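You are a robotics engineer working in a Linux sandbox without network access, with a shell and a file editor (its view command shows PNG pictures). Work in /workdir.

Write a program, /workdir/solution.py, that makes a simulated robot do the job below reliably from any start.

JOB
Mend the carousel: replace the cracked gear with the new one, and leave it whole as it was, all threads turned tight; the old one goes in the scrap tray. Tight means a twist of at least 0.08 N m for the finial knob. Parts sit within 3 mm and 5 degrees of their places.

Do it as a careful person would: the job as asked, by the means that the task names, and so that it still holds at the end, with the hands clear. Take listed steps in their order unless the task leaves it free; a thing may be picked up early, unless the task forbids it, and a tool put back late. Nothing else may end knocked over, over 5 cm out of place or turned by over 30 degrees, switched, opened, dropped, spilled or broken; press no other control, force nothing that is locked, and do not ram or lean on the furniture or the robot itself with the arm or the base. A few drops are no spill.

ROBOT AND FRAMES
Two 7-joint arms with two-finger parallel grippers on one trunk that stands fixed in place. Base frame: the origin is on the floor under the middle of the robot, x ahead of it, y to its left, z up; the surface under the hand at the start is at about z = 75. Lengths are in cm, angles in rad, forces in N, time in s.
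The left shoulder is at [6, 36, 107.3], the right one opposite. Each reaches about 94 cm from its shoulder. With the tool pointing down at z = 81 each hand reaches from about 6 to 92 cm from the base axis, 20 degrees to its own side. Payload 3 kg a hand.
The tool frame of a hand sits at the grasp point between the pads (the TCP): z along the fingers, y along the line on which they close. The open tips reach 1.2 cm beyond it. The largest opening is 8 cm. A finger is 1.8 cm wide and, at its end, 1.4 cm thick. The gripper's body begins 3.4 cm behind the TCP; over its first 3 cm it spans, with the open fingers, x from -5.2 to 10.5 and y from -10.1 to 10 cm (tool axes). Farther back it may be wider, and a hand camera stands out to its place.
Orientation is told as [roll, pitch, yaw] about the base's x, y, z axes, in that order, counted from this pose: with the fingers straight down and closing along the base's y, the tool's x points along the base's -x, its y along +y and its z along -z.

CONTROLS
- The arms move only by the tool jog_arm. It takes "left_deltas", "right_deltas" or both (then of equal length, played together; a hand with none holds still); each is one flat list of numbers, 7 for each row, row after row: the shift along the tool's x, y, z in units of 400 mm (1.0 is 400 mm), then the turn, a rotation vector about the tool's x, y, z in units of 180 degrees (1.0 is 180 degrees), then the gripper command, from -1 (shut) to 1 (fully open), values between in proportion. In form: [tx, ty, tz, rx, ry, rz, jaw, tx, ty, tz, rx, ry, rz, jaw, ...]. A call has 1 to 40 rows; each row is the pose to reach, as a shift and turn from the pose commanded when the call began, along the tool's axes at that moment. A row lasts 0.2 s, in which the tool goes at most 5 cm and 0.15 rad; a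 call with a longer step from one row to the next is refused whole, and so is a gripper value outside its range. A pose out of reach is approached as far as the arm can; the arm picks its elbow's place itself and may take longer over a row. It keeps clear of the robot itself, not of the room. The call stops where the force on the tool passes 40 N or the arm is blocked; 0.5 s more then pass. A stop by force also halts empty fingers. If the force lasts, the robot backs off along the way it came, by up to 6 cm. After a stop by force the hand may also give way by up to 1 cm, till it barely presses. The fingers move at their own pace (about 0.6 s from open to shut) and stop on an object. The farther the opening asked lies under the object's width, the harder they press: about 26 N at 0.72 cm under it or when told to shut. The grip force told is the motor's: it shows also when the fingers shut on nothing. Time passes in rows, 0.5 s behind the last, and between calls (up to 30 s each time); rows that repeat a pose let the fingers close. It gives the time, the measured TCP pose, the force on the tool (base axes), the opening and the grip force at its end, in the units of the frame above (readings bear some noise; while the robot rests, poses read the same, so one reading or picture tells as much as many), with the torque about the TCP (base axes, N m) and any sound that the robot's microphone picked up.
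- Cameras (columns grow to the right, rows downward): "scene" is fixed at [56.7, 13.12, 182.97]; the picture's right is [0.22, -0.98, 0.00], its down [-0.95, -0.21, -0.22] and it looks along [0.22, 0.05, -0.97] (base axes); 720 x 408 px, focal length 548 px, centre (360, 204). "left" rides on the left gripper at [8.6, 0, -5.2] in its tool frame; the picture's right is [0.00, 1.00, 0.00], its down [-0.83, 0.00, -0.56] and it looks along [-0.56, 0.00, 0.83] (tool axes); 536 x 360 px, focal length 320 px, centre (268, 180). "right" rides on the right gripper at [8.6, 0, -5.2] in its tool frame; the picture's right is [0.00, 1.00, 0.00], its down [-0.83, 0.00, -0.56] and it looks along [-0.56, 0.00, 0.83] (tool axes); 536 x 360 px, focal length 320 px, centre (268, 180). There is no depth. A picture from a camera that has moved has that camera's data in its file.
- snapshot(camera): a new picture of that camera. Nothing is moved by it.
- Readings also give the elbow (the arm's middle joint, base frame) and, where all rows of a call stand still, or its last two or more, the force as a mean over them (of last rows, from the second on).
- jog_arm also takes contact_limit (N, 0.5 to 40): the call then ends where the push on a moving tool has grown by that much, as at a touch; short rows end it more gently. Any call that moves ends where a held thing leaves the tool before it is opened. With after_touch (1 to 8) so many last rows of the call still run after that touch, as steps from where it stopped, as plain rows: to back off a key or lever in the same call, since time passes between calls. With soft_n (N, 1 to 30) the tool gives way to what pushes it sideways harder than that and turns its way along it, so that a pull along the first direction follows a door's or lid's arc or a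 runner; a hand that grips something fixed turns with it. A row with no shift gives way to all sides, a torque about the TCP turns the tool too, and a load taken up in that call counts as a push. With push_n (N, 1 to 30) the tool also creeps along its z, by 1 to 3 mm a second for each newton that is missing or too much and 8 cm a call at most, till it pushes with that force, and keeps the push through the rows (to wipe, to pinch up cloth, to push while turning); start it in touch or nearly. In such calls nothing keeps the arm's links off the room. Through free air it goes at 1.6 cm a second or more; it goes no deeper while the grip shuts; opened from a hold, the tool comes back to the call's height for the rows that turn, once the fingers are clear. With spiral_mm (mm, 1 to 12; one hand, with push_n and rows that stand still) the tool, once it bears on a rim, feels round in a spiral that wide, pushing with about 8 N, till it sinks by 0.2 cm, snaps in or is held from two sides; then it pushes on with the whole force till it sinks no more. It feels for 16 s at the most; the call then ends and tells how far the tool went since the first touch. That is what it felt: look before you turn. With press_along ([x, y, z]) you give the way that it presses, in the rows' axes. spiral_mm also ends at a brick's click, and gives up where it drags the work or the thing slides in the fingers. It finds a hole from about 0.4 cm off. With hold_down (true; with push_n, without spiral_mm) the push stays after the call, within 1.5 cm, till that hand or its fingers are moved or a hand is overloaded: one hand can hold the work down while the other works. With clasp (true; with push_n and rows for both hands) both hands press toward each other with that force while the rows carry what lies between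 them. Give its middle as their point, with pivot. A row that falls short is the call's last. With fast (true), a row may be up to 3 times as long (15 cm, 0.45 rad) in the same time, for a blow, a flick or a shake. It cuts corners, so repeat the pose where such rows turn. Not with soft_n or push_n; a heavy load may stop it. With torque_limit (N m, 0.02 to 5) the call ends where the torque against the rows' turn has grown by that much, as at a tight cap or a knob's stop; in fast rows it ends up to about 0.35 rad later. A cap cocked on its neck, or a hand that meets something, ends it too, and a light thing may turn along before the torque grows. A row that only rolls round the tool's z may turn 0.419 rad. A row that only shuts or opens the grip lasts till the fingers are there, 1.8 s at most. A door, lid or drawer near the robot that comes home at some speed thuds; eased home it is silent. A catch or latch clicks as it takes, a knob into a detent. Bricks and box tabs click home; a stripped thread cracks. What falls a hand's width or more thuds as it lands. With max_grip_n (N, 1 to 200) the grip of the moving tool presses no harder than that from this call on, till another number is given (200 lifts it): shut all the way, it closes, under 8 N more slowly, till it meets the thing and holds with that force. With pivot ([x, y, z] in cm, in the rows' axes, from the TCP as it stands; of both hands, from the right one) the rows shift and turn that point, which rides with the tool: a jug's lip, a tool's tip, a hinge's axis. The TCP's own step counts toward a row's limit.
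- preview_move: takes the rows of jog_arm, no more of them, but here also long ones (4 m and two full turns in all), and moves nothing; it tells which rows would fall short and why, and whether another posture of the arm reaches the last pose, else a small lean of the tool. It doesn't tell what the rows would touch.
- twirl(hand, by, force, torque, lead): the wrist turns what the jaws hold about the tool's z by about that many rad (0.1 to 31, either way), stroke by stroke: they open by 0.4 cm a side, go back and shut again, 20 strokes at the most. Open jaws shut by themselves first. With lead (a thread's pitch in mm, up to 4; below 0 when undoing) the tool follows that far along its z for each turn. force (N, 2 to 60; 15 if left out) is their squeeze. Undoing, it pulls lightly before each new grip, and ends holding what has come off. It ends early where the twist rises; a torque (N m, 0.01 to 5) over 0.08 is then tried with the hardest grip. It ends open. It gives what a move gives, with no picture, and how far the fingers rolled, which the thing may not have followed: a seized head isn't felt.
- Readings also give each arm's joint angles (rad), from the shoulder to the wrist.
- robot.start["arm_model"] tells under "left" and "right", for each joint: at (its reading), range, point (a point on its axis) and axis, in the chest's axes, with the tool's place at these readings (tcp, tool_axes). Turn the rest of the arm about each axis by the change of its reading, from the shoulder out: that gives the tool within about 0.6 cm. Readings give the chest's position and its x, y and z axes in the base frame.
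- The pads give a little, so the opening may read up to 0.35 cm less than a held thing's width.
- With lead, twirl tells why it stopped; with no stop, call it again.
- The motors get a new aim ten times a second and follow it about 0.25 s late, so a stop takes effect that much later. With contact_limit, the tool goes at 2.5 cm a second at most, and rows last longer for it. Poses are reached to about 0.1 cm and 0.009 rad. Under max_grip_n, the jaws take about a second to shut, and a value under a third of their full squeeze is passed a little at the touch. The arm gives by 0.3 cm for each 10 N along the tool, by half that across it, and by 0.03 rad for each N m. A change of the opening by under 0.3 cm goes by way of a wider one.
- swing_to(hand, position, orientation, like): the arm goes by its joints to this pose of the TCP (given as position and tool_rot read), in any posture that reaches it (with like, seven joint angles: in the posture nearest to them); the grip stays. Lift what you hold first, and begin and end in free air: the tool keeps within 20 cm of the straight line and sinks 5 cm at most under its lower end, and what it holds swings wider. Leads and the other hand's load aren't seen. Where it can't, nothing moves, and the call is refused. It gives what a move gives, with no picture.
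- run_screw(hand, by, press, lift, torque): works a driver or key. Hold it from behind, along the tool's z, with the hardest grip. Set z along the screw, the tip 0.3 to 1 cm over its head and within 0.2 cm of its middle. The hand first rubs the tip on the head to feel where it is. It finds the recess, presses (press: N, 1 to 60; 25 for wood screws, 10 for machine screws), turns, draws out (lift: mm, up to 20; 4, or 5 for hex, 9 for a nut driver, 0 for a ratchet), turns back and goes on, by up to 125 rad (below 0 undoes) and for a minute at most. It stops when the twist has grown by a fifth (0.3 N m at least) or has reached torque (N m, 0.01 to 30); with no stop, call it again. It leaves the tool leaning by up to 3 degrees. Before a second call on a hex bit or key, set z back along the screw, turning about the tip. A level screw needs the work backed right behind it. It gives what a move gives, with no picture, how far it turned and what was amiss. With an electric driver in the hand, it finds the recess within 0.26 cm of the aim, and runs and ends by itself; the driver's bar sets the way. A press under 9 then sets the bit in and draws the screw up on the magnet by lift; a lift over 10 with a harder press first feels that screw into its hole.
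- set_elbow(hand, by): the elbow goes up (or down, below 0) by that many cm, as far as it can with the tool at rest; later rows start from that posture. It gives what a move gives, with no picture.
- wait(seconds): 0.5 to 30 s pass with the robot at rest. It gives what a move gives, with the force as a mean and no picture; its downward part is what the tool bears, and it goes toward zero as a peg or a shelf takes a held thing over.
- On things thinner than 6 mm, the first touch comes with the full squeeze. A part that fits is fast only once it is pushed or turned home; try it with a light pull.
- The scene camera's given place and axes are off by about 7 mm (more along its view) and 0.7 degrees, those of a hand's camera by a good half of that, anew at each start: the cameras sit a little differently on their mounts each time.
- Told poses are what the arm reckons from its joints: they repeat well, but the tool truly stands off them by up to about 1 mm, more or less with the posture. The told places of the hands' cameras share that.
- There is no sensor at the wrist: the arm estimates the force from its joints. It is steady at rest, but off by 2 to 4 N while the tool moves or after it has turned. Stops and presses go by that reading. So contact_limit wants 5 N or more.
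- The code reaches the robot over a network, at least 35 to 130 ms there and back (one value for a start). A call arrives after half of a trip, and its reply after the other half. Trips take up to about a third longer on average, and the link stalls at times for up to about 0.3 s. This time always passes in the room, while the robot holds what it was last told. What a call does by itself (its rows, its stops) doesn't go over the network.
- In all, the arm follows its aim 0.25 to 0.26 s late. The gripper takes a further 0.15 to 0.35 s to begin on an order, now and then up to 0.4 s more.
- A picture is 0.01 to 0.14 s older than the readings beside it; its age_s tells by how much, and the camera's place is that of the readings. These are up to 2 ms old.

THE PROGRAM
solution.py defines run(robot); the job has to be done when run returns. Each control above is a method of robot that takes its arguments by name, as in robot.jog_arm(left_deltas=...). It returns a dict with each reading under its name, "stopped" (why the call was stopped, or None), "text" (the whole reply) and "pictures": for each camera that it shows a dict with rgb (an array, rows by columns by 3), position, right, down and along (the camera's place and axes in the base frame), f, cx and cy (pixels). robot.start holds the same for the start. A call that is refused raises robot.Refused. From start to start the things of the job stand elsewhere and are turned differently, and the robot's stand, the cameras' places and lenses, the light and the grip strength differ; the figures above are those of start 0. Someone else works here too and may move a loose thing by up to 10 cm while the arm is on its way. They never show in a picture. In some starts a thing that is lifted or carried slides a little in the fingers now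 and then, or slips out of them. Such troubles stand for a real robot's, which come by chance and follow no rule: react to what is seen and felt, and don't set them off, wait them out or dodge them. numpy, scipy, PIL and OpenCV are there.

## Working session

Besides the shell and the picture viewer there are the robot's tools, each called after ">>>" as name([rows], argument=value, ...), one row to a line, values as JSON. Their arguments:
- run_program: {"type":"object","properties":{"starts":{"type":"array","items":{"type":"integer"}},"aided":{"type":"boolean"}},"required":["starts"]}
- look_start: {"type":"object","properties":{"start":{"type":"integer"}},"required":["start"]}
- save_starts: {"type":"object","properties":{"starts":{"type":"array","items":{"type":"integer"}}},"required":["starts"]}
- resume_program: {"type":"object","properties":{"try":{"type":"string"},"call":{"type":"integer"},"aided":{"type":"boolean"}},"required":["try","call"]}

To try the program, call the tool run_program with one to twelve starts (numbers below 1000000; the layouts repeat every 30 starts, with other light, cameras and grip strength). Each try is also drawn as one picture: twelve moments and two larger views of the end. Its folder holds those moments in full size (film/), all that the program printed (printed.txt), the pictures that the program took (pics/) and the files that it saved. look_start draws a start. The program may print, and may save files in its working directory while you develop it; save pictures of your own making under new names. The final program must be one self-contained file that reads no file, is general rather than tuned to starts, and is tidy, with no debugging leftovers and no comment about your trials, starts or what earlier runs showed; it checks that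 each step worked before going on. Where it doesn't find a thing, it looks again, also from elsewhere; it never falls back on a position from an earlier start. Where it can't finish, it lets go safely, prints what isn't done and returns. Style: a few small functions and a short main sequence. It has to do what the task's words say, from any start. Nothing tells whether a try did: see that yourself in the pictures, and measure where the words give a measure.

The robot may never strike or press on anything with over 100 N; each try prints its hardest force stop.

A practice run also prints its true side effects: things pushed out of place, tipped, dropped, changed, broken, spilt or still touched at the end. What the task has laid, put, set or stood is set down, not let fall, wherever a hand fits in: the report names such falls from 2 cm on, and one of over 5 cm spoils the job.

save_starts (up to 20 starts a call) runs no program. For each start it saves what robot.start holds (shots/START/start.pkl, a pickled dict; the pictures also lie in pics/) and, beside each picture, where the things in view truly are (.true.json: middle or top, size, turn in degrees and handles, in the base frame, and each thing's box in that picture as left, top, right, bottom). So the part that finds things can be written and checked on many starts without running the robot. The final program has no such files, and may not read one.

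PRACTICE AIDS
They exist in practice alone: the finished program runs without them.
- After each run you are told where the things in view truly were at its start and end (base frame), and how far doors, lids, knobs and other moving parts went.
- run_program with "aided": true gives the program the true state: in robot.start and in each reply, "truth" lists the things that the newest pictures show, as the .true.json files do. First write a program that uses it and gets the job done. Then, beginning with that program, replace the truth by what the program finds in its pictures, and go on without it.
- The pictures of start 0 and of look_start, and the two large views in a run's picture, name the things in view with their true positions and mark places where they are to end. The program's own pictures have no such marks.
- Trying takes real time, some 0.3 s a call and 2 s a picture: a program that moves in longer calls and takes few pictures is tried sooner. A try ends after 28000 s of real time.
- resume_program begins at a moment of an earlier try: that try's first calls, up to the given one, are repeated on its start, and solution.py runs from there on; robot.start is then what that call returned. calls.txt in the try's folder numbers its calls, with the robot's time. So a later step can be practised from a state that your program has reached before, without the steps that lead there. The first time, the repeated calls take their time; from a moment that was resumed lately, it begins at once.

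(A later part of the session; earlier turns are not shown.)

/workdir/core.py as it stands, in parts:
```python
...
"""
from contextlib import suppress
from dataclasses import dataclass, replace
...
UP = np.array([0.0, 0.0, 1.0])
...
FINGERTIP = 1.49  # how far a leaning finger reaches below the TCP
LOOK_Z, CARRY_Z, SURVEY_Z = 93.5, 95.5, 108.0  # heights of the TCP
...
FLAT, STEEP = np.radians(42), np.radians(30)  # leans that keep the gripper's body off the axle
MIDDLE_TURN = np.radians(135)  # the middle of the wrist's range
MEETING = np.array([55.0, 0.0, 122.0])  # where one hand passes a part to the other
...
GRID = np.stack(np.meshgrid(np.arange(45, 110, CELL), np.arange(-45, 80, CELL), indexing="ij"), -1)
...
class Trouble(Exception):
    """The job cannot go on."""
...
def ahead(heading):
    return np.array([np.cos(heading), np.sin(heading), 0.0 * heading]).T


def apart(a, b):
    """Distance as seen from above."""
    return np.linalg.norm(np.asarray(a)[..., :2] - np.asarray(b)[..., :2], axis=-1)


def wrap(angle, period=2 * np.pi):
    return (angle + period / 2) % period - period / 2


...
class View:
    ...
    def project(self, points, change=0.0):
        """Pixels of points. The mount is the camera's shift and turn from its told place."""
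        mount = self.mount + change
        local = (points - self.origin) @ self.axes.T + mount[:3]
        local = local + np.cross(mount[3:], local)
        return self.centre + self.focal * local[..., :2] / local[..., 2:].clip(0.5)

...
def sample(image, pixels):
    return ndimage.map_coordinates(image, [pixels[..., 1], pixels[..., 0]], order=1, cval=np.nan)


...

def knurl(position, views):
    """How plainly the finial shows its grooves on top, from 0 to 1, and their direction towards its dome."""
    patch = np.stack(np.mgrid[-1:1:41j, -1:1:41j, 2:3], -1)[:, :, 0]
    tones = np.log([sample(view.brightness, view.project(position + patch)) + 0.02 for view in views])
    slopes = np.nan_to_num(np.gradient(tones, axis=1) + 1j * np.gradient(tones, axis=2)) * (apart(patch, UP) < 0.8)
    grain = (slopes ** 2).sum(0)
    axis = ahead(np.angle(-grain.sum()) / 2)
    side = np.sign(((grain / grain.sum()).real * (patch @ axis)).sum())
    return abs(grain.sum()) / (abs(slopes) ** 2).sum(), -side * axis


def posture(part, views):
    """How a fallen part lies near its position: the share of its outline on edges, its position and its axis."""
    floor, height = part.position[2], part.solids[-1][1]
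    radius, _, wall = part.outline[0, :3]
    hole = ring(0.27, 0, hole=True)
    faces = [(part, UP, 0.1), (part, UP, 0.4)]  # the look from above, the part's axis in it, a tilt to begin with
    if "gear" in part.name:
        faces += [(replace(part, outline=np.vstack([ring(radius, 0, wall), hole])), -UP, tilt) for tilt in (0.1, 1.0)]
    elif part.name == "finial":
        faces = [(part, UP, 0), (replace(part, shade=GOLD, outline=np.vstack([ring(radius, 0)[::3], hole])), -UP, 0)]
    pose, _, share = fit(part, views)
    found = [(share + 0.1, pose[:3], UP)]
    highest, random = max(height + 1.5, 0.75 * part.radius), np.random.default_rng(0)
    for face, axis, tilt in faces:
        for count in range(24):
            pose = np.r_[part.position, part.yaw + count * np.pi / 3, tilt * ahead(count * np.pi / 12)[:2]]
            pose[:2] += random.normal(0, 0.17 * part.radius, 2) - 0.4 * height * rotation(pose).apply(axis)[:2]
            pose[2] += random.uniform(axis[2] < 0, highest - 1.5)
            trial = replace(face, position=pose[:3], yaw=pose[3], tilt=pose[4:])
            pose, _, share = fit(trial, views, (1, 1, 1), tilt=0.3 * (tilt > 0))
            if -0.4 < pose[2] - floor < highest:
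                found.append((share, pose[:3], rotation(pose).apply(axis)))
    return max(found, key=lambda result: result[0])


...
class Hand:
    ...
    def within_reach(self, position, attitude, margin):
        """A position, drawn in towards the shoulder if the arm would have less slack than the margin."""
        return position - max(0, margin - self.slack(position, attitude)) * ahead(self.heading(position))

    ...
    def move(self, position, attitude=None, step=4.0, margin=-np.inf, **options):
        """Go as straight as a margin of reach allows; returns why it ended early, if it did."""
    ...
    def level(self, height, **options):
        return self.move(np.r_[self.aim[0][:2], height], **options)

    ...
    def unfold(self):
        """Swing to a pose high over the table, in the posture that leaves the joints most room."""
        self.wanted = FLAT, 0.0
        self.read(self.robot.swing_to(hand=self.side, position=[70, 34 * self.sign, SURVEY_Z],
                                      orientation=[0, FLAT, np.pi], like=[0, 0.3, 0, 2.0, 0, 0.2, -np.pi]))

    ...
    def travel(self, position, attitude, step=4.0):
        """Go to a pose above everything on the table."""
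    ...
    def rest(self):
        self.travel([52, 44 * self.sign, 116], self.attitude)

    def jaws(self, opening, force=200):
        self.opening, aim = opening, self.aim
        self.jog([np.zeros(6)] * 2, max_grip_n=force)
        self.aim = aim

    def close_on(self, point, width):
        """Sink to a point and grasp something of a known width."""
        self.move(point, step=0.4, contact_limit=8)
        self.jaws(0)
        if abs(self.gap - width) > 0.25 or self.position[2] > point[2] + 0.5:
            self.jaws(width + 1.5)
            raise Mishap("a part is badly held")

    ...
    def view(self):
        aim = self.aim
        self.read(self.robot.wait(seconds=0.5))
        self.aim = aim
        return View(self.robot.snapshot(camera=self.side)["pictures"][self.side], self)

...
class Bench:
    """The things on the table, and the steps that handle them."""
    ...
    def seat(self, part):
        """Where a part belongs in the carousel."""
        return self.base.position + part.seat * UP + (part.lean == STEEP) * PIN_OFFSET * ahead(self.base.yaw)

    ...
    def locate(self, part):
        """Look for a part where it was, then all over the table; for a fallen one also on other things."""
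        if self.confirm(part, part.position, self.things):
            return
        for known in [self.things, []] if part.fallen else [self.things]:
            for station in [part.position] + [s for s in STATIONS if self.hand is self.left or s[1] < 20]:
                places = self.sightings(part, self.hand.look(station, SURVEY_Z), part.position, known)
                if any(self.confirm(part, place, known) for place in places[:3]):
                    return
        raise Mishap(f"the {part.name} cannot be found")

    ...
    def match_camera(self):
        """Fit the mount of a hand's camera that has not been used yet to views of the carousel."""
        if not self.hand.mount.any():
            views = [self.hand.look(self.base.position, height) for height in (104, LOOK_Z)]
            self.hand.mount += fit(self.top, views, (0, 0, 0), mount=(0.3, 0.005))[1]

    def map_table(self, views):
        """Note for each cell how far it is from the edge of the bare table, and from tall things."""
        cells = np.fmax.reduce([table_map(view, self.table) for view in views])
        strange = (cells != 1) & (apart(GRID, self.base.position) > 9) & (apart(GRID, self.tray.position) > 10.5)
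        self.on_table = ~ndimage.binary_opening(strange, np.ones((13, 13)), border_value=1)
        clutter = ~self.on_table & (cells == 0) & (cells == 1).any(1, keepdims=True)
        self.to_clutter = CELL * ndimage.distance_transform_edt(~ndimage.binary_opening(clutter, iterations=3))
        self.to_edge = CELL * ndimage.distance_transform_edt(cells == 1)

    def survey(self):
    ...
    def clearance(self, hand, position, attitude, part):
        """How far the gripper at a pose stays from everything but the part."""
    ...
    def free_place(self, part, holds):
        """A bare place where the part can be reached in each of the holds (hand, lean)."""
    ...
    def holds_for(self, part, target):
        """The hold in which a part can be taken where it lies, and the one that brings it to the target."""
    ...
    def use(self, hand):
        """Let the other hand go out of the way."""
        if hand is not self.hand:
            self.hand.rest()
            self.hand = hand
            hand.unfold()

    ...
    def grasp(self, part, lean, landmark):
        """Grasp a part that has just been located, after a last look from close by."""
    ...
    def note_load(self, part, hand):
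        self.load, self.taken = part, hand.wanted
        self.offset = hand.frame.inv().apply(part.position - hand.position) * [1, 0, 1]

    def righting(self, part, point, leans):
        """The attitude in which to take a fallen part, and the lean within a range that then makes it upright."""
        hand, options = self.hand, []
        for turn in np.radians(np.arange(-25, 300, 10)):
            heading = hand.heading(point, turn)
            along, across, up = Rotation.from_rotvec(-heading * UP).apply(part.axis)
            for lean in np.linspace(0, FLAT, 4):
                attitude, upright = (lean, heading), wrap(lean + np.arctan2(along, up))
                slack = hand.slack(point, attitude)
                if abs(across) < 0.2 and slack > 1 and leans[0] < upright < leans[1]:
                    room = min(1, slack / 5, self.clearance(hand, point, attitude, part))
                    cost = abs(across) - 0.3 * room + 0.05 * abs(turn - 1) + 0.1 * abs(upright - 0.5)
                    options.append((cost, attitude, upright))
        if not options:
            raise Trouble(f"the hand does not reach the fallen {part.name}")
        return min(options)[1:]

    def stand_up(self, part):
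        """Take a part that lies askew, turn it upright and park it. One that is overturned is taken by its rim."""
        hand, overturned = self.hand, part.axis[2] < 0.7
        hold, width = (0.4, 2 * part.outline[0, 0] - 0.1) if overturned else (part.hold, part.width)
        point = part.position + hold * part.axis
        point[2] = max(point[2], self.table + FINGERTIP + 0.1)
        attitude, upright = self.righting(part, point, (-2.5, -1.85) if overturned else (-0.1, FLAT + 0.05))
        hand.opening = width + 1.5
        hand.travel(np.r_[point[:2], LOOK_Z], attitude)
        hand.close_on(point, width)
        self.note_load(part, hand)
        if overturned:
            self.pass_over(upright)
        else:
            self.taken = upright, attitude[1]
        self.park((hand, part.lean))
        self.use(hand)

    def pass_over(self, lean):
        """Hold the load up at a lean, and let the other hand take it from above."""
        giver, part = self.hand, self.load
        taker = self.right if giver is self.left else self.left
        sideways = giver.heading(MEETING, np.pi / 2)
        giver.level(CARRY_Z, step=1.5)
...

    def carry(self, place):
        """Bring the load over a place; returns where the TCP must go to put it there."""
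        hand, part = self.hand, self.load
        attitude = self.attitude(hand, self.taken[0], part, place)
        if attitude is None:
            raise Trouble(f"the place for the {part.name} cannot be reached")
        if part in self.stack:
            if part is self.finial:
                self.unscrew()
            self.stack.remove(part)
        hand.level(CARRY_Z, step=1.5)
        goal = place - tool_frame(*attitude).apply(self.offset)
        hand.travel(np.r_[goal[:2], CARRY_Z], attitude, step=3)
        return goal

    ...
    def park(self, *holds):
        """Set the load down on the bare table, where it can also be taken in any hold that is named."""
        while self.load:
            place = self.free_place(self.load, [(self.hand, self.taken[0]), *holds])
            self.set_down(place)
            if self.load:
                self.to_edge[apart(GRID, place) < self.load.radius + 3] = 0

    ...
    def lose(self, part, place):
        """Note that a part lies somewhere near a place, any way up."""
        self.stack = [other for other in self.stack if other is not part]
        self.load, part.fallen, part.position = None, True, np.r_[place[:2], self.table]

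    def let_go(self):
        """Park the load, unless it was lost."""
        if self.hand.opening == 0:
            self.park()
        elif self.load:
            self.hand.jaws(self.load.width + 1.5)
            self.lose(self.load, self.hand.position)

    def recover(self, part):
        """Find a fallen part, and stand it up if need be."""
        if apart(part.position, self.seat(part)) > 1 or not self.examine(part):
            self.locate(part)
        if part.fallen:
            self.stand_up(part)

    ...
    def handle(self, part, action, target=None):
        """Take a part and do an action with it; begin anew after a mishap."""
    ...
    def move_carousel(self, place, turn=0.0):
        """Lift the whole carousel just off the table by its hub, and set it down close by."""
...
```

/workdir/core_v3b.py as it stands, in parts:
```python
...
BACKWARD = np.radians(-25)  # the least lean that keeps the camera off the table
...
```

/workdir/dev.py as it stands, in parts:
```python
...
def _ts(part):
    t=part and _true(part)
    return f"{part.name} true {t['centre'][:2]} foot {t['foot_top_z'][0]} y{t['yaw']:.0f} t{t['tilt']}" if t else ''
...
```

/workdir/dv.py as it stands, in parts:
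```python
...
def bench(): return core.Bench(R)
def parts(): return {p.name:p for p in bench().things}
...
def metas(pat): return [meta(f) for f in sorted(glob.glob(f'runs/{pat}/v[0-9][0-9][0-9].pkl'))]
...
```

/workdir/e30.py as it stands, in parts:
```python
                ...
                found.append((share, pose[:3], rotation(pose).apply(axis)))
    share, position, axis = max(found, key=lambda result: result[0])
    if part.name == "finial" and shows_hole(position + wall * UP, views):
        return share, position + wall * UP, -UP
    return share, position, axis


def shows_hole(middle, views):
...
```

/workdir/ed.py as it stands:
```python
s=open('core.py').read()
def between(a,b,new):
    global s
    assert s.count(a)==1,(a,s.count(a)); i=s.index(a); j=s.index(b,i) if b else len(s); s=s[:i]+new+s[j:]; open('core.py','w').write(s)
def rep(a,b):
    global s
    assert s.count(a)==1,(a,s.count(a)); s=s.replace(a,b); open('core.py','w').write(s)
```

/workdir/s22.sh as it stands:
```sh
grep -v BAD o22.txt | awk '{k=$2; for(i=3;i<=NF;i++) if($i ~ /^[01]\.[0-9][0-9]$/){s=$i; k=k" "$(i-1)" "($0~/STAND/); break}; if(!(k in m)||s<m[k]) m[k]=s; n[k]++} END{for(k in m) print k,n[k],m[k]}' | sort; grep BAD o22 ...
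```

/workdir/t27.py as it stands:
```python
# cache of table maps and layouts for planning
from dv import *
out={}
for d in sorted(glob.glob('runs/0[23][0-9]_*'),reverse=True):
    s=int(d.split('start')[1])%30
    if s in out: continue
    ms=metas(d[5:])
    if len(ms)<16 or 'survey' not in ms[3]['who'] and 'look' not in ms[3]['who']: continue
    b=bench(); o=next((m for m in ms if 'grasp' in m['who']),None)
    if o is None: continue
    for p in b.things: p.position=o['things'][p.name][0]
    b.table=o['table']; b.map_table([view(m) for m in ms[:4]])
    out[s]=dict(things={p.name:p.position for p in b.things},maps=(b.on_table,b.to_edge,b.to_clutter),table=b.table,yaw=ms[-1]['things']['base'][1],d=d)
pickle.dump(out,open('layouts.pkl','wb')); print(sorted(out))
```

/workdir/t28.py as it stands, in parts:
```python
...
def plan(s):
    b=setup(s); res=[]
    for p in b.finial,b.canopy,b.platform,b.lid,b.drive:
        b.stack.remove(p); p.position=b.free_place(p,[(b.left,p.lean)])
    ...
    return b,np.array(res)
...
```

View /workdir/pics/a.png

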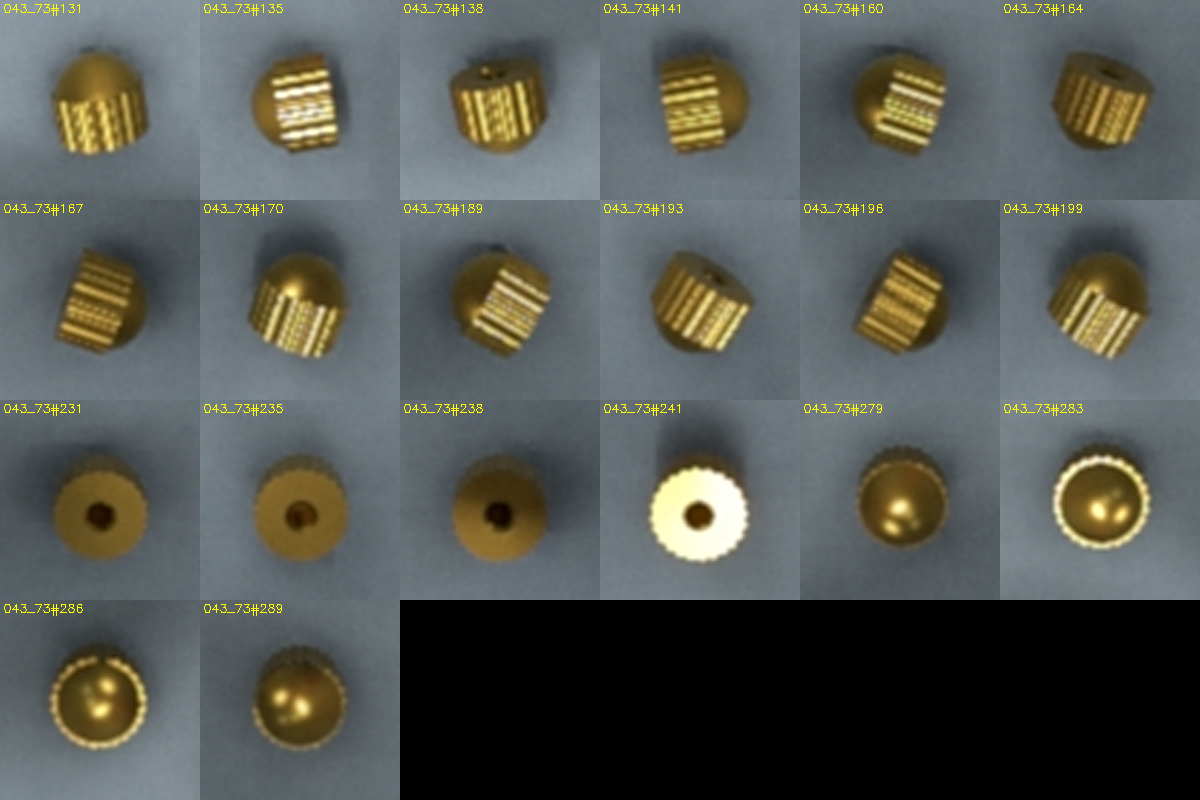

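```bash
cd /workdir && python - <<'E'
from ed import *
between('def knurl(position, views):','def posture(part, views):','''def grooves(top, views):
    """The direction towards the finial's dome if its parallel grooves show on top, else None."""
    patch = np.stack(np.mgrid[-1:1:41j, -1:1:41j, :1], -1)[:, :, 0]
    tones = np.log([sample(view.brightness, view.project(top + patch)) + 0.02 for view in views])
    slopes = np.nan_to_num(np.gradient(tones, axis=1) + 1j * np.gradient(tones, axis=2)) * (apart(patch, UP) < 0.8)
    grain = (slopes ** 2).sum()
    if abs(grain) <= 0.3 * (abs(slopes) ** 2).sum():
        return None
    axis = ahead(np.angle(-grain) / 2)
    return axis if ((slopes ** 2 / grain).real * (patch @ axis)).sum() < 0 else -axis


''')
rep('''    return max(found, key=lambda result: result[0])
''','''    share, position, axis = max(found, key=lambda result: result[0])
    along = grooves(np.r_[position[:2], floor + height], views) if part.name == "finial" else None
    if along is not None:
        return share, np.r_[position[:2], floor + radius] - height / 2 * along, along
    return share, position, axis
''')
rep("(cells == 1).any(1, keepdims=True)\n","(cells == 1).any(0) & (cells == 1).any(1, keepdims=True)\n")
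rep('''        for known in [self.things, []] if part.fallen else [self.things]:
''','''        small = [thing for thing in self.things if thing.radius < 5 and thing not in self.stack]
        for known in [self.things, small] if part.fallen else [self.things]:
''')
between('    def righting(self, part, point, leans):','    def carry(self, place):','''    def righting(self, part, point, leans):
        """The attitude in which to take a fallen part, and the lean within a range that then makes it upright.

        The finial is round enough to be taken any way; the lean is None if it must first be moved as it lies.
        """
        hand, options = self.hand, []
        for turn in np.radians(np.arange(-25, 300, 10)):
            heading = hand.heading(point, turn)
            along, across, up = Rotation.from_rotvec(-heading * UP).apply(part.axis)
            for lean in BACKWARD, *np.linspace(0, FLAT, 4):
                attitude, upright = (lean, heading), wrap(lean + np.arctan2(along, up))
                slack, rights = hand.slack(point, attitude), abs(across) < 0.2 and leans[0] < upright < leans[1]
                if slack > 1 and (rights or part is self.finial and lean >= 0):
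                    room = min(1, slack / 5, self.clearance(hand, point, attitude, part))
                    cost = abs(across) + 0.1 * abs(upright - 0.5) if rights else 0.7
                    options.append((cost - 0.3 * room + 0.05 * abs(turn - 1), attitude, upright if rights else None))
        if not options:
            raise Trouble(f"the hand does not reach the fallen {part.name}")
        return min(options)[1:]

    def stand_up(self, part):
        """Take a part that lies askew, turn it upright and park it. One that is overturned is taken by its rim."""
        hand, overturned = self.hand, part.axis[2] < -0.1
        hold, width = (0.4, 2 * part.outline[0, 0] - 0.1) if overturned else (part.hold, part.width)
        point = part.position + hold * part.axis
        point[2] = max(point[2], self.table + FINGERTIP + 0.1)
        attitude, upright = self.righting(part, point, (-2.5, -1.85) if overturned else (-0.1, FLAT + 0.45))
        hand.opening = width + 1.5
        hand.travel(np.r_[point[:2], LOOK_Z], attitude)
        hand.close_on(point, width)
        self.note_load(part, hand)
        if upright is None or overturned:
            underside, self.offset = self.offset, hand.frame.inv().apply(-FINGERTIP * UP)
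            if upright:
                self.pass_over(upright, underside)
        else:
            self.taken = min(upright, FLAT), attitude[1]
        self.park((hand, part.lean))
        self.use(hand)

    def pass_over(self, lean, underside):
        """Hold the load up at a lean, and let the other hand take it from above."""
        giver, part = self.hand, self.load
        taker = self.right if giver is self.left else self.left
        sideways = giver.heading(MEETING, np.pi / 2)
        giver.level(CARRY_Z, step=1.5)
        giver.travel(MEETING, (FLAT, sideways))
        try:
            giver.travel(MEETING, (lean, sideways))
            part.position = giver.position + giver.frame.apply(underside)
            taker.opening = part.width + 1.5
            taker.unfold()
            taker.level(MEETING[2] + 11)
            taker.travel(part.position + 11 * UP, (0, giver.heading(MEETING)))
            taker.close_on(part.position + part.hold * UP, part.width)
            self.note_load(part, taker)
            giver.jaws(giver.gap + 1.5)
        finally:
            try:
                taker.level(MEETING[2] + 11, step=1.5)
            finally:
                taker.rest()
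                giver.travel(MEETING, (FLAT, sideways))
        self.use(taker)

''')
rep('''MIDDLE_TURN =''','''BACKWARD = np.radians(-25)  # the lean at which the hand's camera just clears the table
MIDDLE_TURN =''')
E
cat > t29.py <<'E'
from t22 import *
ms=[m for m in metas('043_start73') if 'circle' in m['who'] and m['n']>118]
for i in range(0,20,4):
    vs=[view(o) for o in ms[i:i+4]]
    for sub in vs,vs[:2],vs[::2],vs[1:]:
        p=parts()['finial']; p.position=np.r_[ms[i]['pos'][:2],ms[i]['table']]; sh,pos,ax=posture(p,sub); print(len(sub),round(sh,2),pos+1.05*ax,ax)
E
export OMP_NUM_THREADS=1; python t29.py & python t22.py '03[4567]_*' finial > o22.txt; wait; bash s22.sh; python t28.py
```

```text
4 0.74 [76.57 23.47 76.19] [ 1.   -0.02 -0.  ]
2 0.81 [76.56 23.48 76.19] [ 1.   -0.03 -0.  ]
2 0.91 [76.37 23.56 76.19] [-1.    0.03  0.  ]
3 0.7 [76.69 23.53 76.19] [ 1.   -0.03 -0.  ]
4 0.73 [75.37 57.99 76.19] [0.02 1.   0.  ]
2 0.76 [75.16 57.99 76.19] [0.05 1.   0.  ]
2 0.82 [75.08 58.07 76.19] [0.05 1.   0.  ]
3 0.7 [75.31 57.91 76.19] [0.02 1.   0.  ]
4 0.72 [75.04 58.12 76.19] [0.26 0.96 0.  ]
2 0.74 [75.08 58.14 76.19] [0.28 0.96 0.  ]
2 0.76 [74.83 58.09 76.19] [0.28 0.96 0.  ]
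3 0.71 [74.96 58.02 76.19] [0.27 0.96 0.  ]
4 0.97 [76.76 60.18 76.12] [ 0.  0. -1.]
2 1.0 [76.75 60.18 76.1 ] [ 0.  0. -1.]
2 0.96 [76.77 60.18 76.12] [ 0.  0. -1.]
3 0.97 [76.76 60.17 76.13] [ 0.  0. -1.]
4 0.87 [72.61  0.04 76.07] [0. 0. 1.]
2 0.84 [72.6   0.09 76.07] [0. 0. 1.]
2 0.82 [72.59 -0.03 76.07] [0. 0. 1.]
3 0.88 [72.63  0.02 76.07] [0. 0. 1.]
finial t0 1 35 0.77
finial t180 0 101 0.96
far [78. 77. 77. 77. 77. 77. 77. 77. 77. 77. 76. 76. 76. 76. 76. 76. 75. 75. 75. 75. 75. 75. 75. 75. 75. 75. 74. 74. 74. 73.] edge [6.71 6.8  6.95 6.95 6.96 7.52 7.52 7.52 7.52 7.52 7.52 7.52] 12.123180866241455
```

View /workdir/pics/a.png

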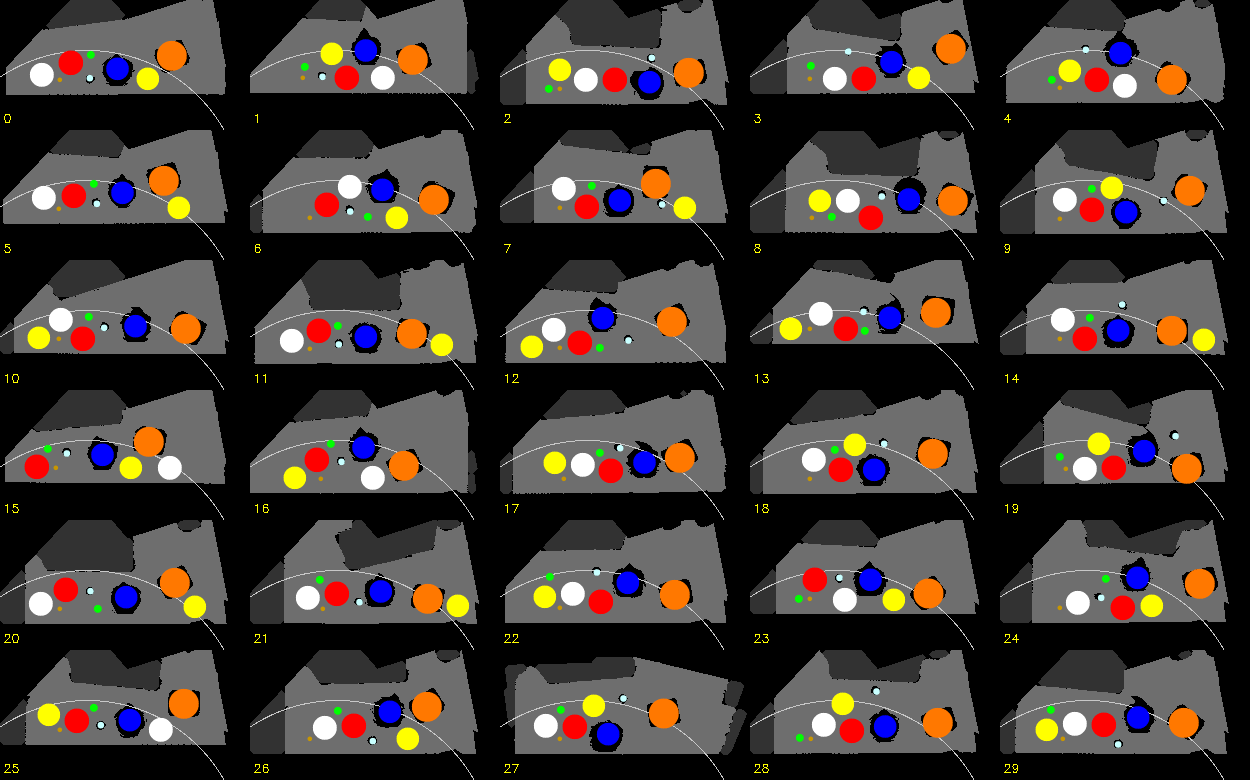

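```bash
cd /workdir && python - <<'E'
from ed import *
between('''        try:
            giver.travel(MEETING, (lean, sideways))''','''        self.use(taker)''','''        with ExitStack() as afterwards:
            afterwards.callback(giver.travel, MEETING, (FLAT, sideways))
            giver.travel(MEETING, (lean, sideways))
            part.position = giver.position + giver.frame.apply(underside)
            taker.opening, above = part.width + 1.5, part.position + 12 * UP
            taker.unfold()
            afterwards.callback(taker.rest)
            afterwards.callback(taker.level, above[2], step=1.5)
            taker.level(above[2])
            taker.travel(above, (0, giver.heading(MEETING)))
            taker.close_on(part.position + part.hold * UP, part.width)
            self.note_load(part, taker)
            giver.jaws(giver.gap + 1.5)
''')
rep('from contextlib import suppress','from contextlib import ExitStack, suppress')
E
sed -i "s/runs\/0\[23\]/runs\/0[234]/" t27.py; export OMP_NUM_THREADS=1; python t27.py; python t28.py
cat > dev_exp3.py <<'E'
# ---- experiment: lay the finial on its side, then let the program recover
def _fix(b,part):
    for _ in range(7):
        try:
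            b.let_go(); b.match_camera()
            if not part.fallen: print('EXP fixed',part.name,_ts(part)); return True
            b.recover(part)
        except Mishap as e: print('EXP mishap',e)
        except Trouble as e: print('EXP trouble',e); return
    print('EXP gave up',part.name)
def _run(robot):
    b=Bench(robot); rng=np.random.default_rng(int(abs(robot.start['left_position'][0])*100)+1); b.survey()
    closer=b.left.within_reach(b.finial.position,(0,0),2)-b.finial.position
    if closer.any(): b.move_carousel(b.base.position+closer)
    f=b.finial; b.handle(f,b.park); h=b.left; L=np.radians(57)
    for k in range(4):
        b.locate(f)
        if not b.attitude(h,BACKWARD,f,f.position): b.handle(f,b.park); b.locate(f)
        f.hold=1.55; b.grasp(f,BACKWARD,f); f.hold=1.35
        for _ in range(3000):
            place=b.base.position+rng.uniform(9,22)*ahead(rng.uniform(0,6.3)); att=(L,h.heading(place,rng.uniform(.6,2.6))); q=place+2*UP
            if b.to_edge[apart(GRID,place)<.5].min(initial=99)>4 and b.on_table[apart(GRID,place)<6].all() and h.slack(q,att)>2 and b.clearance(h,q,att,f)>1 and apart(place,b.new_gear.position)>6 and place[0]>60: break
        h.level(CARRY_Z); h.travel(np.r_[place[:2],CARRY_Z],att); h.level(80); h.level(b.table+1.85,step=.2,contact_limit=6)
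        h.jaws(h.gap+.8); h.level(99); h.move(h.aim[0],(FLAT,h.wanted[1])); b.lose(f,place); print('EXP laid',place,apart(place,b.base.position))
        if not _fix(b,f): break
    h.rest()
_righting=Bench.righting
def _r2(s,part,point,leans):
    r=_righting(s,part,point,leans); print('EXP righting lean %.0f turn %.0f'%(np.degrees(r[0][0]),np.degrees(s.hand.turn(point,r[0][1]))),r[1] and round(np.degrees(r[1])),'clear %.1f'%s.clearance(s.hand,point,r[0],part)); return r
Bench.righting=_r2
E
cat core.py dev.py dev_exp3.py > solution.py; python -c "import solution"; cat xs.sh
```

```text
[0, 1, 2, 3, 4, 5, 6, 7, 8, 9, 10, 11, 12, 13, 14, 15, 16, 17, 18, 19, 20, 21, 22, 23, 24, 25, 26, 27, 28, 29]
far [78. 78. 78. 78. 77. 77. 77. 77. 77. 77. 76. 76. 76. 76. 76. 76. 76. 76. 76. 76. 76. 76. 75. 75. 75. 75. 74. 74. 74. 74.] edge [6.71 6.8  6.8  7.52 7.52 7.52 7.52 7.52 7.52 7.52 7.52 7.52] 16.295110940933228
for d in runs/$1; do echo "== $d"; grep -E '^(EXP|POSTURE|Trying|Stopped|The car|[A-Za-z.]*(Error|Trouble|Refused))' $d/printed.txt | sed -E "s/POSTURE ([a-z]{3})[a-z ]* share ([0-9.]+) \[[^]]*\] tilt ([0-9]+) way -?[0-9]+ true (\(\[[^]]*\], )?([0-9]+|None)\)?/\1 \2 \3|\5/; s/\{.*'tilt': ([0-9]+).*/t\1/; s/EXP //; s/Trying again: the/!/; s/mishap the/!/" | cut -c1-110 | uniq -c | sed -E 's/^ *1 //; s/^ *//' | tr '\n' ';' | cut -c1-${W:-900}; echo; done
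```

View /workdir/pics/a.png

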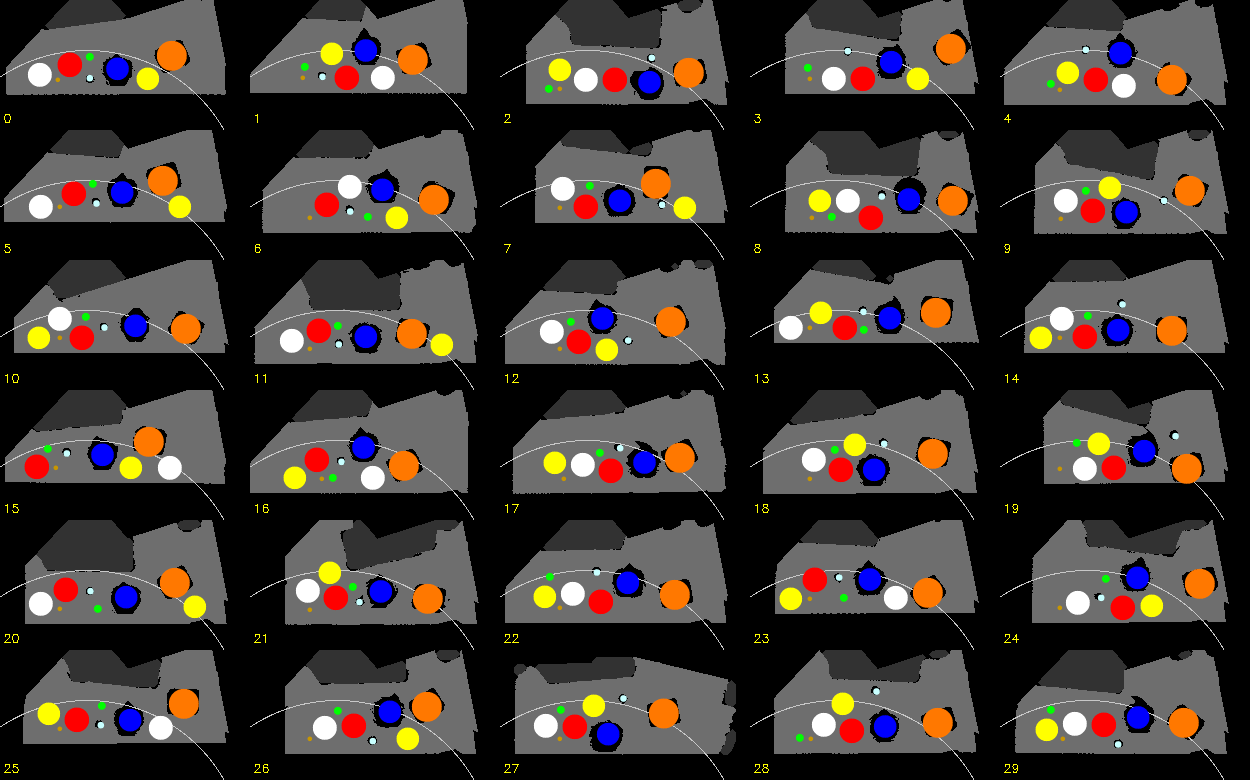

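>>> run_program(starts=[0,3,4,5,7,9,10,12], aided=true)

```text
start 0: the program ran to its end; ended at 804 s after 378 calls; force stops 0; side effects: none; picture: runs/044_start0/film.png
truly, at the start (base frame, cm): carousel base middle [75.5, 21.3, 82.2], turned -57.0 degrees; base lid middle [75.5, 21.3, 78.6], turned -57.0 degrees; car platform middle [75.5, 21.3, 82.8], turned -57.0 degrees; striped canopy middle [75.5, 21.3, 86.5], turned -57.0 degrees; new gear middle [70.8, 35.1, 75.9], turned -169.0 degrees; finial knob middle [75.5, 21.3, 89.8], turned -57.0 degrees; scrap tray top [81.7, -6.0, 75.4], turned -65.0 degrees; scrap tray middle [81.7, -6.0, 76.5], turned -65.0 degrees
truly, at the end (base frame, cm): carousel base middle [75.7, 21.4, 82.2], turned -54.0 degrees; base lid middle [75.7, 21.4, 78.6], turned -54.0 degrees; car platform middle [75.7, 21.4, 82.8], turned -54.0 degrees; striped canopy middle [75.7, 21.4, 86.5], turned -54.0 degrees; new gear middle [70.8, 35.1, 75.9], turned -169.0 degrees; finial knob middle [71.1, 50.2, 76.1], turned -87.0 degrees; scrap tray top [81.7, -6.0, 75.4], turned -65.0 degrees

start 3: the program ran to its end; ended at 888 s after 413 calls; force stops 0; side effects: none; picture: runs/044_start3/film.png
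truly, at the start (base frame, cm): carousel base middle [78.9, 9.5, 82.2], turned -71.0 degrees; base lid middle [78.9, 9.5, 78.6], turned -71.0 degrees; car platform middle [78.9, 9.5, 82.8], turned -71.0 degrees; striped canopy middle [78.9, 9.5, 86.5], turned -71.0 degrees; new gear middle [84.3, 31.1, 75.9], turned -112.0 degrees; finial knob middle [78.9, 9.5, 89.8], turned -71.0 degrees; scrap tray top [85.7, -20.1, 75.4], turned -55.0 degrees
truly, at the end (base frame, cm): carousel base middle [79.0, 9.3, 82.2], turned -65.0 degrees; base lid middle [79.0, 9.3, 78.6], turned -65.0 degrees; car platform middle [79.0, 9.3, 82.8], turned -65.0 degrees; striped canopy middle [79.0, 9.3, 86.5], turned -65.0 degrees; new gear middle [84.3, 31.1, 75.9], turned -112.0 degrees; finial knob middle [70.9, -4.1, 76.1], turned 56.0 degrees; scrap tray top [85.7, -20.1, 75.4], turned -55.0 degrees

start 4: the program ran to its end; ended at 994 s after 448 calls; force stops 0; side effects: none; picture: runs/044_start4/film.png
truly, at the start (base frame, cm): carousel base middle [83.5, 19.8, 82.2], turned -138.0 degrees; base lid middle [83.5, 19.8, 78.6], turned -138.0 degrees; car platform middle [83.5, 19.8, 82.8], turned -138.0 degrees; striped canopy middle [83.5, 19.8, 86.5], turned -138.0 degrees; new gear middle [85.2, 37.2, 75.9], turned -119.0 degrees; finial knob middle [83.5, 19.8, 89.8], turned -138.0 degrees; scrap tray top [70.4, -6.0, 75.4], turned -118.0 degrees; scrap tray middle [70.4, -6.0, 76.5], turned -118.0 degrees
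truly, at the end (base frame, cm): carousel base middle [83.0, 19.8, 82.2], turned -138.0 degrees; base lid middle [83.0, 19.8, 78.6], turned -138.0 degrees; car platform middle [83.0, 19.8, 82.8], turned -138.0 degrees; striped canopy middle [83.0, 19.9, 86.5], turned -138.0 degrees; new gear middle [85.2, 37.2, 75.9], turned -119.0 degrees; finial knob middle [69.6, 10.1, 76.1], turned 146.0 degrees; scrap tray top [70.4, -6.0, 75.4], turned -118.0 degrees

start 5: the program ran to its end; ended at 222 s after 119 calls; force stops 0; side effects: none; picture: runs/044_start5/film.png
truly, at the start (base frame, cm): carousel base middle [78.7, 18.8, 82.2], turned -96.0 degrees; base lid middle [78.7, 18.8, 78.6], turned -96.0 degrees; car platform middle [78.7, 18.8, 82.8], turned -96.0 degrees; striped canopy middle [78.7, 18.8, 86.5], turned -96.0 degrees; new gear middle [73.1, 31.7, 75.9], turned 76.0 degrees; finial knob middle [78.7, 18.8, 89.8], turned -96.0 degrees; scrap tray top [84.5, -1.7, 75.4], turned -73.0 degrees
truly, at the end (base frame, cm): carousel base middle [78.7, 18.9, 82.2], turned -96.0 degrees; base lid middle [78.7, 18.9, 78.6], turned -96.0 degrees; car platform middle [78.7, 18.9, 82.8], turned -96.0 degrees; striped canopy middle [78.7, 18.9, 86.5], turned -96.0 degrees; new gear middle [73.1, 31.7, 75.9], turned 76.0 degrees; finial knob middle [67.4, 52.9, 76.0], turned -147.0 degrees; scrap tray top [84.5, -1.7, 75.4], turned -73.0 degrees; leaflet middle [106.9, 40.7, 88.3], turned -95.0 degrees

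start 7: the program ran to its end; ended at 349 s after 176 calls; force stops 0; side effects: none; picture: runs/044_start7/film.png
truly, at the start (base frame, cm): carousel base middle [74.7, 20.0, 82.2], turned -97.0 degrees; base lid middle [74.7, 20.0, 78.6], turned -97.0 degrees; car platform middle [74.7, 20.0, 82.8], turned -97.0 degrees; striped canopy middle [74.7, 20.0, 86.5], turned -97.0 degrees; new gear middle [72.7, -1.1, 75.9], turned -72.0 degrees; finial knob middle [74.7, 20.0, 89.8], turned -97.0 degrees; scrap tray top [83.0, 2.0, 75.4], turned 177.0 degrees
truly, at the end (base frame, cm): carousel base middle [74.8, 20.0, 82.2], turned -95.0 degrees; base lid middle [74.8, 20.0, 78.6], turned -95.0 degrees; car platform middle [74.8, 20.0, 82.8], turned -95.0 degrees; striped canopy middle [74.8, 20.0, 86.5], turned -95.0 degrees; new gear middle [72.7, -1.1, 75.9], turned -72.0 degrees; finial knob middle [67.9, 55.5, 76.0], turned 55.0 degrees; scrap tray top [83.0, 2.0, 75.4], turned 177.0 degrees; leaflet middle [109.8, 25.7, 88.3], turned -97.0 degrees

start 9: the program ran to its end; ended at 748 s after 361 calls; force stops 0; side effects: none; picture: runs/044_start9/film.png
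truly, at the start (base frame, cm): carousel base middle [68.8, 16.8, 82.2], turned -126.0 degrees; base lid middle [68.8, 16.8, 78.6], turned -126.0 degrees; car platform middle [68.8, 16.8, 82.8], turned -126.0 degrees; striped canopy middle [68.8, 16.8, 86.5], turned -126.0 degrees; new gear middle [74.4, -2.1, 75.9], turned 7.0 degrees; finial knob middle [68.8, 16.8, 89.8], turned -126.0 degrees; scrap tray top [79.3, -14.8, 75.4], turned -115.0 degrees; scrap tray middle [79.3, -14.8, 76.5], turned -115.0 degrees
truly, at the end (base frame, cm): carousel base middle [68.9, 16.8, 82.2], turned -125.0 degrees; base lid middle [68.9, 16.8, 78.6], turned -125.0 degrees; car platform middle [68.9, 16.8, 82.8], turned -125.0 degrees; striped canopy middle [68.9, 16.8, 86.5], turned -125.0 degrees; new gear middle [74.4, -2.1, 75.9], turned 7.0 degrees; finial knob middle [65.5, 50.1, 76.1], turned -148.0 degrees; scrap tray top [79.3, -14.8, 75.4], turned -115.0 degrees

start 10: the program ran to its end; ended at 240 s after 121 calls; force stops 0; side effects: none; picture: runs/044_start10/film.png
truly, at the start (base frame, cm): carousel base middle [77.0, 12.3, 82.2], turned -82.0 degrees; base lid middle [77.0, 12.3, 78.6], turned -82.0 degrees; car platform middle [77.0, 12.3, 82.8], turned -82.0 degrees; striped canopy middle [77.0, 12.3, 86.5], turned -82.0 degrees; new gear middle [76.2, 27.8, 75.9], turned 39.0 degrees; finial knob middle [77.0, 12.3, 89.8], turned -82.0 degrees; scrap tray top [75.5, -13.0, 75.4], turned -118.0 degrees; scrap tray middle [75.5, -13.0, 76.5], turned -118.0 degrees
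truly, at the end (base frame, cm): carousel base middle [77.0, 12.2, 82.2], turned -82.0 degrees; base lid middle [77.0, 12.2, 78.6], turned -82.0 degrees; car platform middle [77.0, 12.2, 82.8], turned -82.0 degrees; striped canopy middle [77.0, 12.2, 86.5], turned -82.0 degrees; new gear middle [76.2, 27.8, 75.9], turned 39.0 degrees; finial knob middle [69.4, 42.5, 76.0], turned -102.0 degrees; scrap tray top [75.5, -13.0, 75.4], turned -118.0 degrees; leaflet middle [105.2, 32.1, 88.3], turned -72.0 degrees

start 12: the program ran to its end; ended at 841 s after 393 calls; force stops 0; side effects: none; picture: runs/044_start12/film.png
truly, at the start (base frame, cm): carousel base middle [80.9, 28.7, 82.2], turned -67.0 degrees; base lid middle [80.9, 28.7, 78.6], turned -67.0 degrees; car platform middle [80.9, 28.7, 82.8], turned -67.0 degrees; striped canopy middle [80.9, 28.7, 86.5], turned -67.0 degrees; new gear middle [69.9, 15.9, 75.9], turned 174.0 degrees; finial knob middle [80.9, 28.7, 89.8], turned -67.0 degrees; scrap tray top [79.2, -5.8, 75.4], turned -64.0 degrees; scrap tray middle [79.2, -5.8, 76.5], turned -64.0 degrees
truly, at the end (base frame, cm): carousel base middle [81.0, 28.7, 82.2], turned -66.0 degrees; base lid middle [81.0, 28.7, 78.6], turned -66.0 degrees; car platform middle [81.0, 28.7, 82.8], turned -66.0 degrees; striped canopy middle [81.0, 28.7, 86.5], turned -66.0 degrees; new gear middle [69.9, 15.9, 75.9], turned 174.0 degrees; finial knob middle [65.5, 50.5, 76.1], turned 15.0 degrees
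```

```bash
cd /workdir; W=800 bash xs.sh '044_*' | sed -E 's/fixed finial true[^;]*;/OK;/g; s/laid \[[^]]*\] ([0-9]+)\.[0-9]*/laid \1/g; s/righting //g'; grep -h "leant\|blocked" runs/044_*/printed.txt | cut -c1-220 | head -5; for s in 5 10; do tail -22 runs/044_start$s/printed.txt | grep "^#\|Mishap" | cut -c1-170 | tail -4; done
```

```text
== runs/044_start0
laid 19;fin 0.71 90|90;lean -25 turn 235 65 clear 1.5;fin 0.86 0|0;fixed finial finial true [71.1, 50.1] foot 75.0 y74 t0;laid 13;fin 0.77 90|90;lean -25 turn 245 65 clear 2.8;fin 0.81 0|0;fixed finial finial true [71.1, 50.0] foot 75.0 y-104 t0;laid 19;fin 0.70 90|90;lean 0 turn 55 None clear 1.3;fin 0.73 90|90;lean -25 turn 225 65 clear 5.0;fin 0.80 0|0;fixed finial finial true [71.1, 50.1] foot 75.0 y84 t0;laid 14;fin 0.83 90|90;lean -25 turn 225 65 clear 3.6;fin 0.83 0|0;fixed finial finial true [71.1, 50.2] foot 75.0 y-87 t0;

== runs/044_start10

== runs/044_start12
laid 17;fin 1.00 180|180;lean 42 turn 55 -138 clear 1.9;fin 0.83 0|0;fixed finial finial true [69.0, 5.5] foot 75.0 y-84 t0;laid 17;fin 0.73 90|90;lean -25 turn 215 65 clear 4.2;fin 0.82 0|0;fixed finial finial true [65.5, 50.9] foot 75.0 y134 t0;laid 15;fin 1.00 180|180;lean 42 turn 35 -138 clear 2.4;fin 0.84 0|0;fixed finial finial true [68.9, 5.6] foot 75.0 y151 t0;laid 12;fin 0.72 90|90;lean -25 turn 245 65 clear 2.3;fin 0.86 0|0;fixed finial finial true [65.5, 50.5] foot 75.0 y15 t0;

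== runs/044_start3
laid 17;fin 0.77 90|90;lean -25 turn 225 65 clear 2.6;fin 0.81 0|0;fixed finial finial true [70.6, 50.5] foot 75.0 y119 t0;laid 15;fin 1.00 180|180;lean 42 turn 55 -138 clear 6.5;fin 0.83 0|0;fixed finial finial true [71.1, -4.5] foot 75.0 y143 t0;laid 21;fin 0.72 90|90;lean -25 turn 225 65 clear 5.5;fin 0.79 0|0;fixed finial finial true [70.4, 50.5] foot 75.0 y25 t0;laid 17;fin 1.00 180|180;lean 42 turn 55 -138 clear 6.7;fin 0.83 0|0;fixed finial finial true [70.9, -4.1] foot 75.0 y56 t0;

== runs/044_start4
laid 19;fin 1.00 180|180;lean 42 turn 55 -138 clear 3.2;fin 0.87 0|0;fixed finial finial true [69.4, 10.1] foot 75.0 y-157 t0;laid 20;fin 1.00 180|180;lean 42 turn 55 -138 clear 3.5;fin 0.81 0|0;fixed finial finial true [69.5, 9.9] foot 75.0 y-104 t0;laid 12;fin 0.74 90|90;lean 42 turn 55 None clear 1.9;fin 0.71 90|90;lean -25 turn 275 65 clear 12.1;fin 0.82 0|0;fixed finial finial true [65.4, 49.7] foot 75.0 y131 t0;laid 17;fin 1.00 180|180;lean 42 turn 55 -138 clear 7.8;fin 0.85 0|0;fixed finial finial true [69.6, 10.1] foot 75.0 y146 t0;

== runs/044_start5

== runs/044_start7
laid 12;fin 0.70 90|90;lean -25 turn 225 65 clear 1.8;fin 0.82 0|0;fixed finial finial true [71.1, 50.2] foot 75.0 y55 t0;

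== runs/044_start9
laid 14;fin 0.74 90|90;lean -25 turn 235 65 clear 1.2;fin 0.79 0|0;fixed finial finial true [65.5, 50.0] foot 75.0 y32 t0;laid 13;fin 0.72 90|90;lean -25 turn 255 65 clear 4.3;fin 0.78 0|0;fixed finial finial true [65.4, 49.8] foot 75.0 y-154 t0;laid 14;fin 0.68 90|90;lean -25 turn 265 65 clear 3.5;fin 0.80 0|0;fixed finial finial true [65.6, 50.1] foot 75.0 y35 t0;laid 15;fin 0.72 90|90;lean -25 turn 255 65 clear 5.3;fin 0.79 0|0;fixed finial finial true [65.5, 50.1] foot 75.0 y-148 t0;

#118 t219.6 l jaws<close_on<grasp<_run p[70.52 50.29 76.58] F[-0.3 -2.1  1. ] gap 2.34 g27.5 q[-0.5  1.   0.3  1.4  0.   1.1 -2.5]  
#119 t221.7 l move<level<_run p[70.51 50.22 95.4 ] F[-0.3  0.8 -2.4] gap 0.0 g20.0 q[-0.6  0.7  0.3  1.4  0.1  1.4 -2.4]  ['heard: thud']
    raise Mishap("the fingers are empty")
<run_path>.Mishap: the fingers are empty
#119 t238.6 l move<grasp<_run p[70.59 49.99 80.01] F[-2.9  2.7 -0.6] gap 3.78 g0.0 q[-0.5  0.9  0.4  1.4  0.   1.2 -2.4]  
#121 snap view<grasp<_run finial true [69.4, 42.5] foot 75.0 y-102 t0 | base true [77.0, 12.2] foot 75.0 y-82 t0
    raise Mishap(f"the {part.name} has moved")
<run_path>.Mishap: the finial has moved
```

```bash
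cd /workdir && python - <<'E'
from t28 import *
ms=metas('043_start63'); m=ms[-1]
b=bench()
o=next(m for m in ms if 'grasp' in m['who'])
for p in b.things: p.position=o['things'][p.name][0]
b.table=o['table']; b.map_table([view(m) for m in ms[:4]])
for p in b.things: p.position=m['things'][p.name][0]
b.stack=[p for p in b.things if p.name in m['stack']]
b.drive.position=np.r_[71.84,59.45,74.96]; print(b.holds_for(b.drive,b.base)[0][1])
E
cat > t31.py <<'E'
# how often is a moved part out of every hold?
from t28 import *
rng=np.random.default_rng(int(sys.argv[1])); n={}; bad={}
for s in sorted(L)[int(sys.argv[1])::2]:
    b,r=plan(s); b.stack=[b.base]; b.old_gear.position=b.tray.position+.4*UP
    for p in b.new_gear,b.drive,b.lid,b.platform,b.canopy,b.finial:
        p0=p.position; k=0
        for _ in range(60):
            q=p0+rng.uniform(4,10)*ahead(rng.uniform(0,6.3))
            if any(apart(q,o.position)<o.radius+p.radius+1 for o in b.things if o is not p) or b.to_edge[apart(GRID,q)<.4].min(initial=99)<p.radius+1 or q[1]>75: continue
            p.position=q; n[p.name]=n.get(p.name,0)+1; k+=1
            try:
                h,need=b.holds_for(p,b.base)
                if h!=need: b.free_place(p,[h,need])
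            except Trouble as e:
                bad[p.name]=bad.get(p.name,0)+1; o=min((o for o in b.things if o is not p),key=lambda o:apart(q,o.position)-o.radius)
                print(s,e,q[:2].round(0),'r%.0f'%apart(q,b.left.shoulder),o.name,'%.1f'%(apart(q,o.position)-o.radius-p.radius),'clutter %.1f'%b.to_clutter[apart(GRID,q)<.4].min())
            if k>=8: break
        p.position=b.seat(p); b.stack.append(p)
print(n,bad)
E
export OMP_NUM_THREADS=1; python t31.py 0 > o1.txt & python t31.py 1; wait; cat o1.txt; cat core.py dev.py > solution.py
```

```text
0.7330382858376184
19 no hand reaches the new gear [94. -8.] r98 base 13.7 clutter 12.5
19 no hand reaches the new gear [93. -5.] r96 base 11.3 clutter 10.1
19 no hand reaches the new gear [93. -2.] r95 base 8.8 clutter 6.7
19 no hand reaches the new gear [87. -1.] r89 base 4.4 clutter 9.9
19 no hand reaches the new gear [91. -1.] r93 base 7.4 clutter 6.7
21 no hand reaches the lid [91. 39.] r85 canopy 8.2 clutter 7.0
25 no hand reaches the green gear [85. 20.] r81 base 3.8 clutter 6.7
{'new gear': 120, 'green gear': 112, 'lid': 94, 'canopy': 114, 'finial': 120, 'platform': 92} {'new gear': 5, 'lid': 1, 'green gear': 1}
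14 no hand reaches the new gear [94. 19.] r89 base 11.4 clutter 6.0
14 no hand reaches the new gear [94. 22.] r89 base 11.2 clutter 6.0
14 no hand reaches the new gear [95. 21.] r90 base 12.3 clutter 4.5
18 no hand reaches the new gear [90. 14.] r87 lid 8.0 clutter 9.2
18 no hand reaches the new gear [91. 12.] r89 lid 10.0 clutter 8.8
18 no hand reaches the new gear [92. 16.] r88 lid 7.0 clutter 6.8
28 no hand reaches the new gear [90.  7.] r89 base 11.7 clutter 3.5
28 no hand reaches the new gear [86. 10.] r84 base 7.1 clutter 8.1
{'new gear': 120, 'green gear': 120, 'platform': 111, 'canopy': 108, 'finial': 120, 'lid': 93} {'new gear': 8}
```

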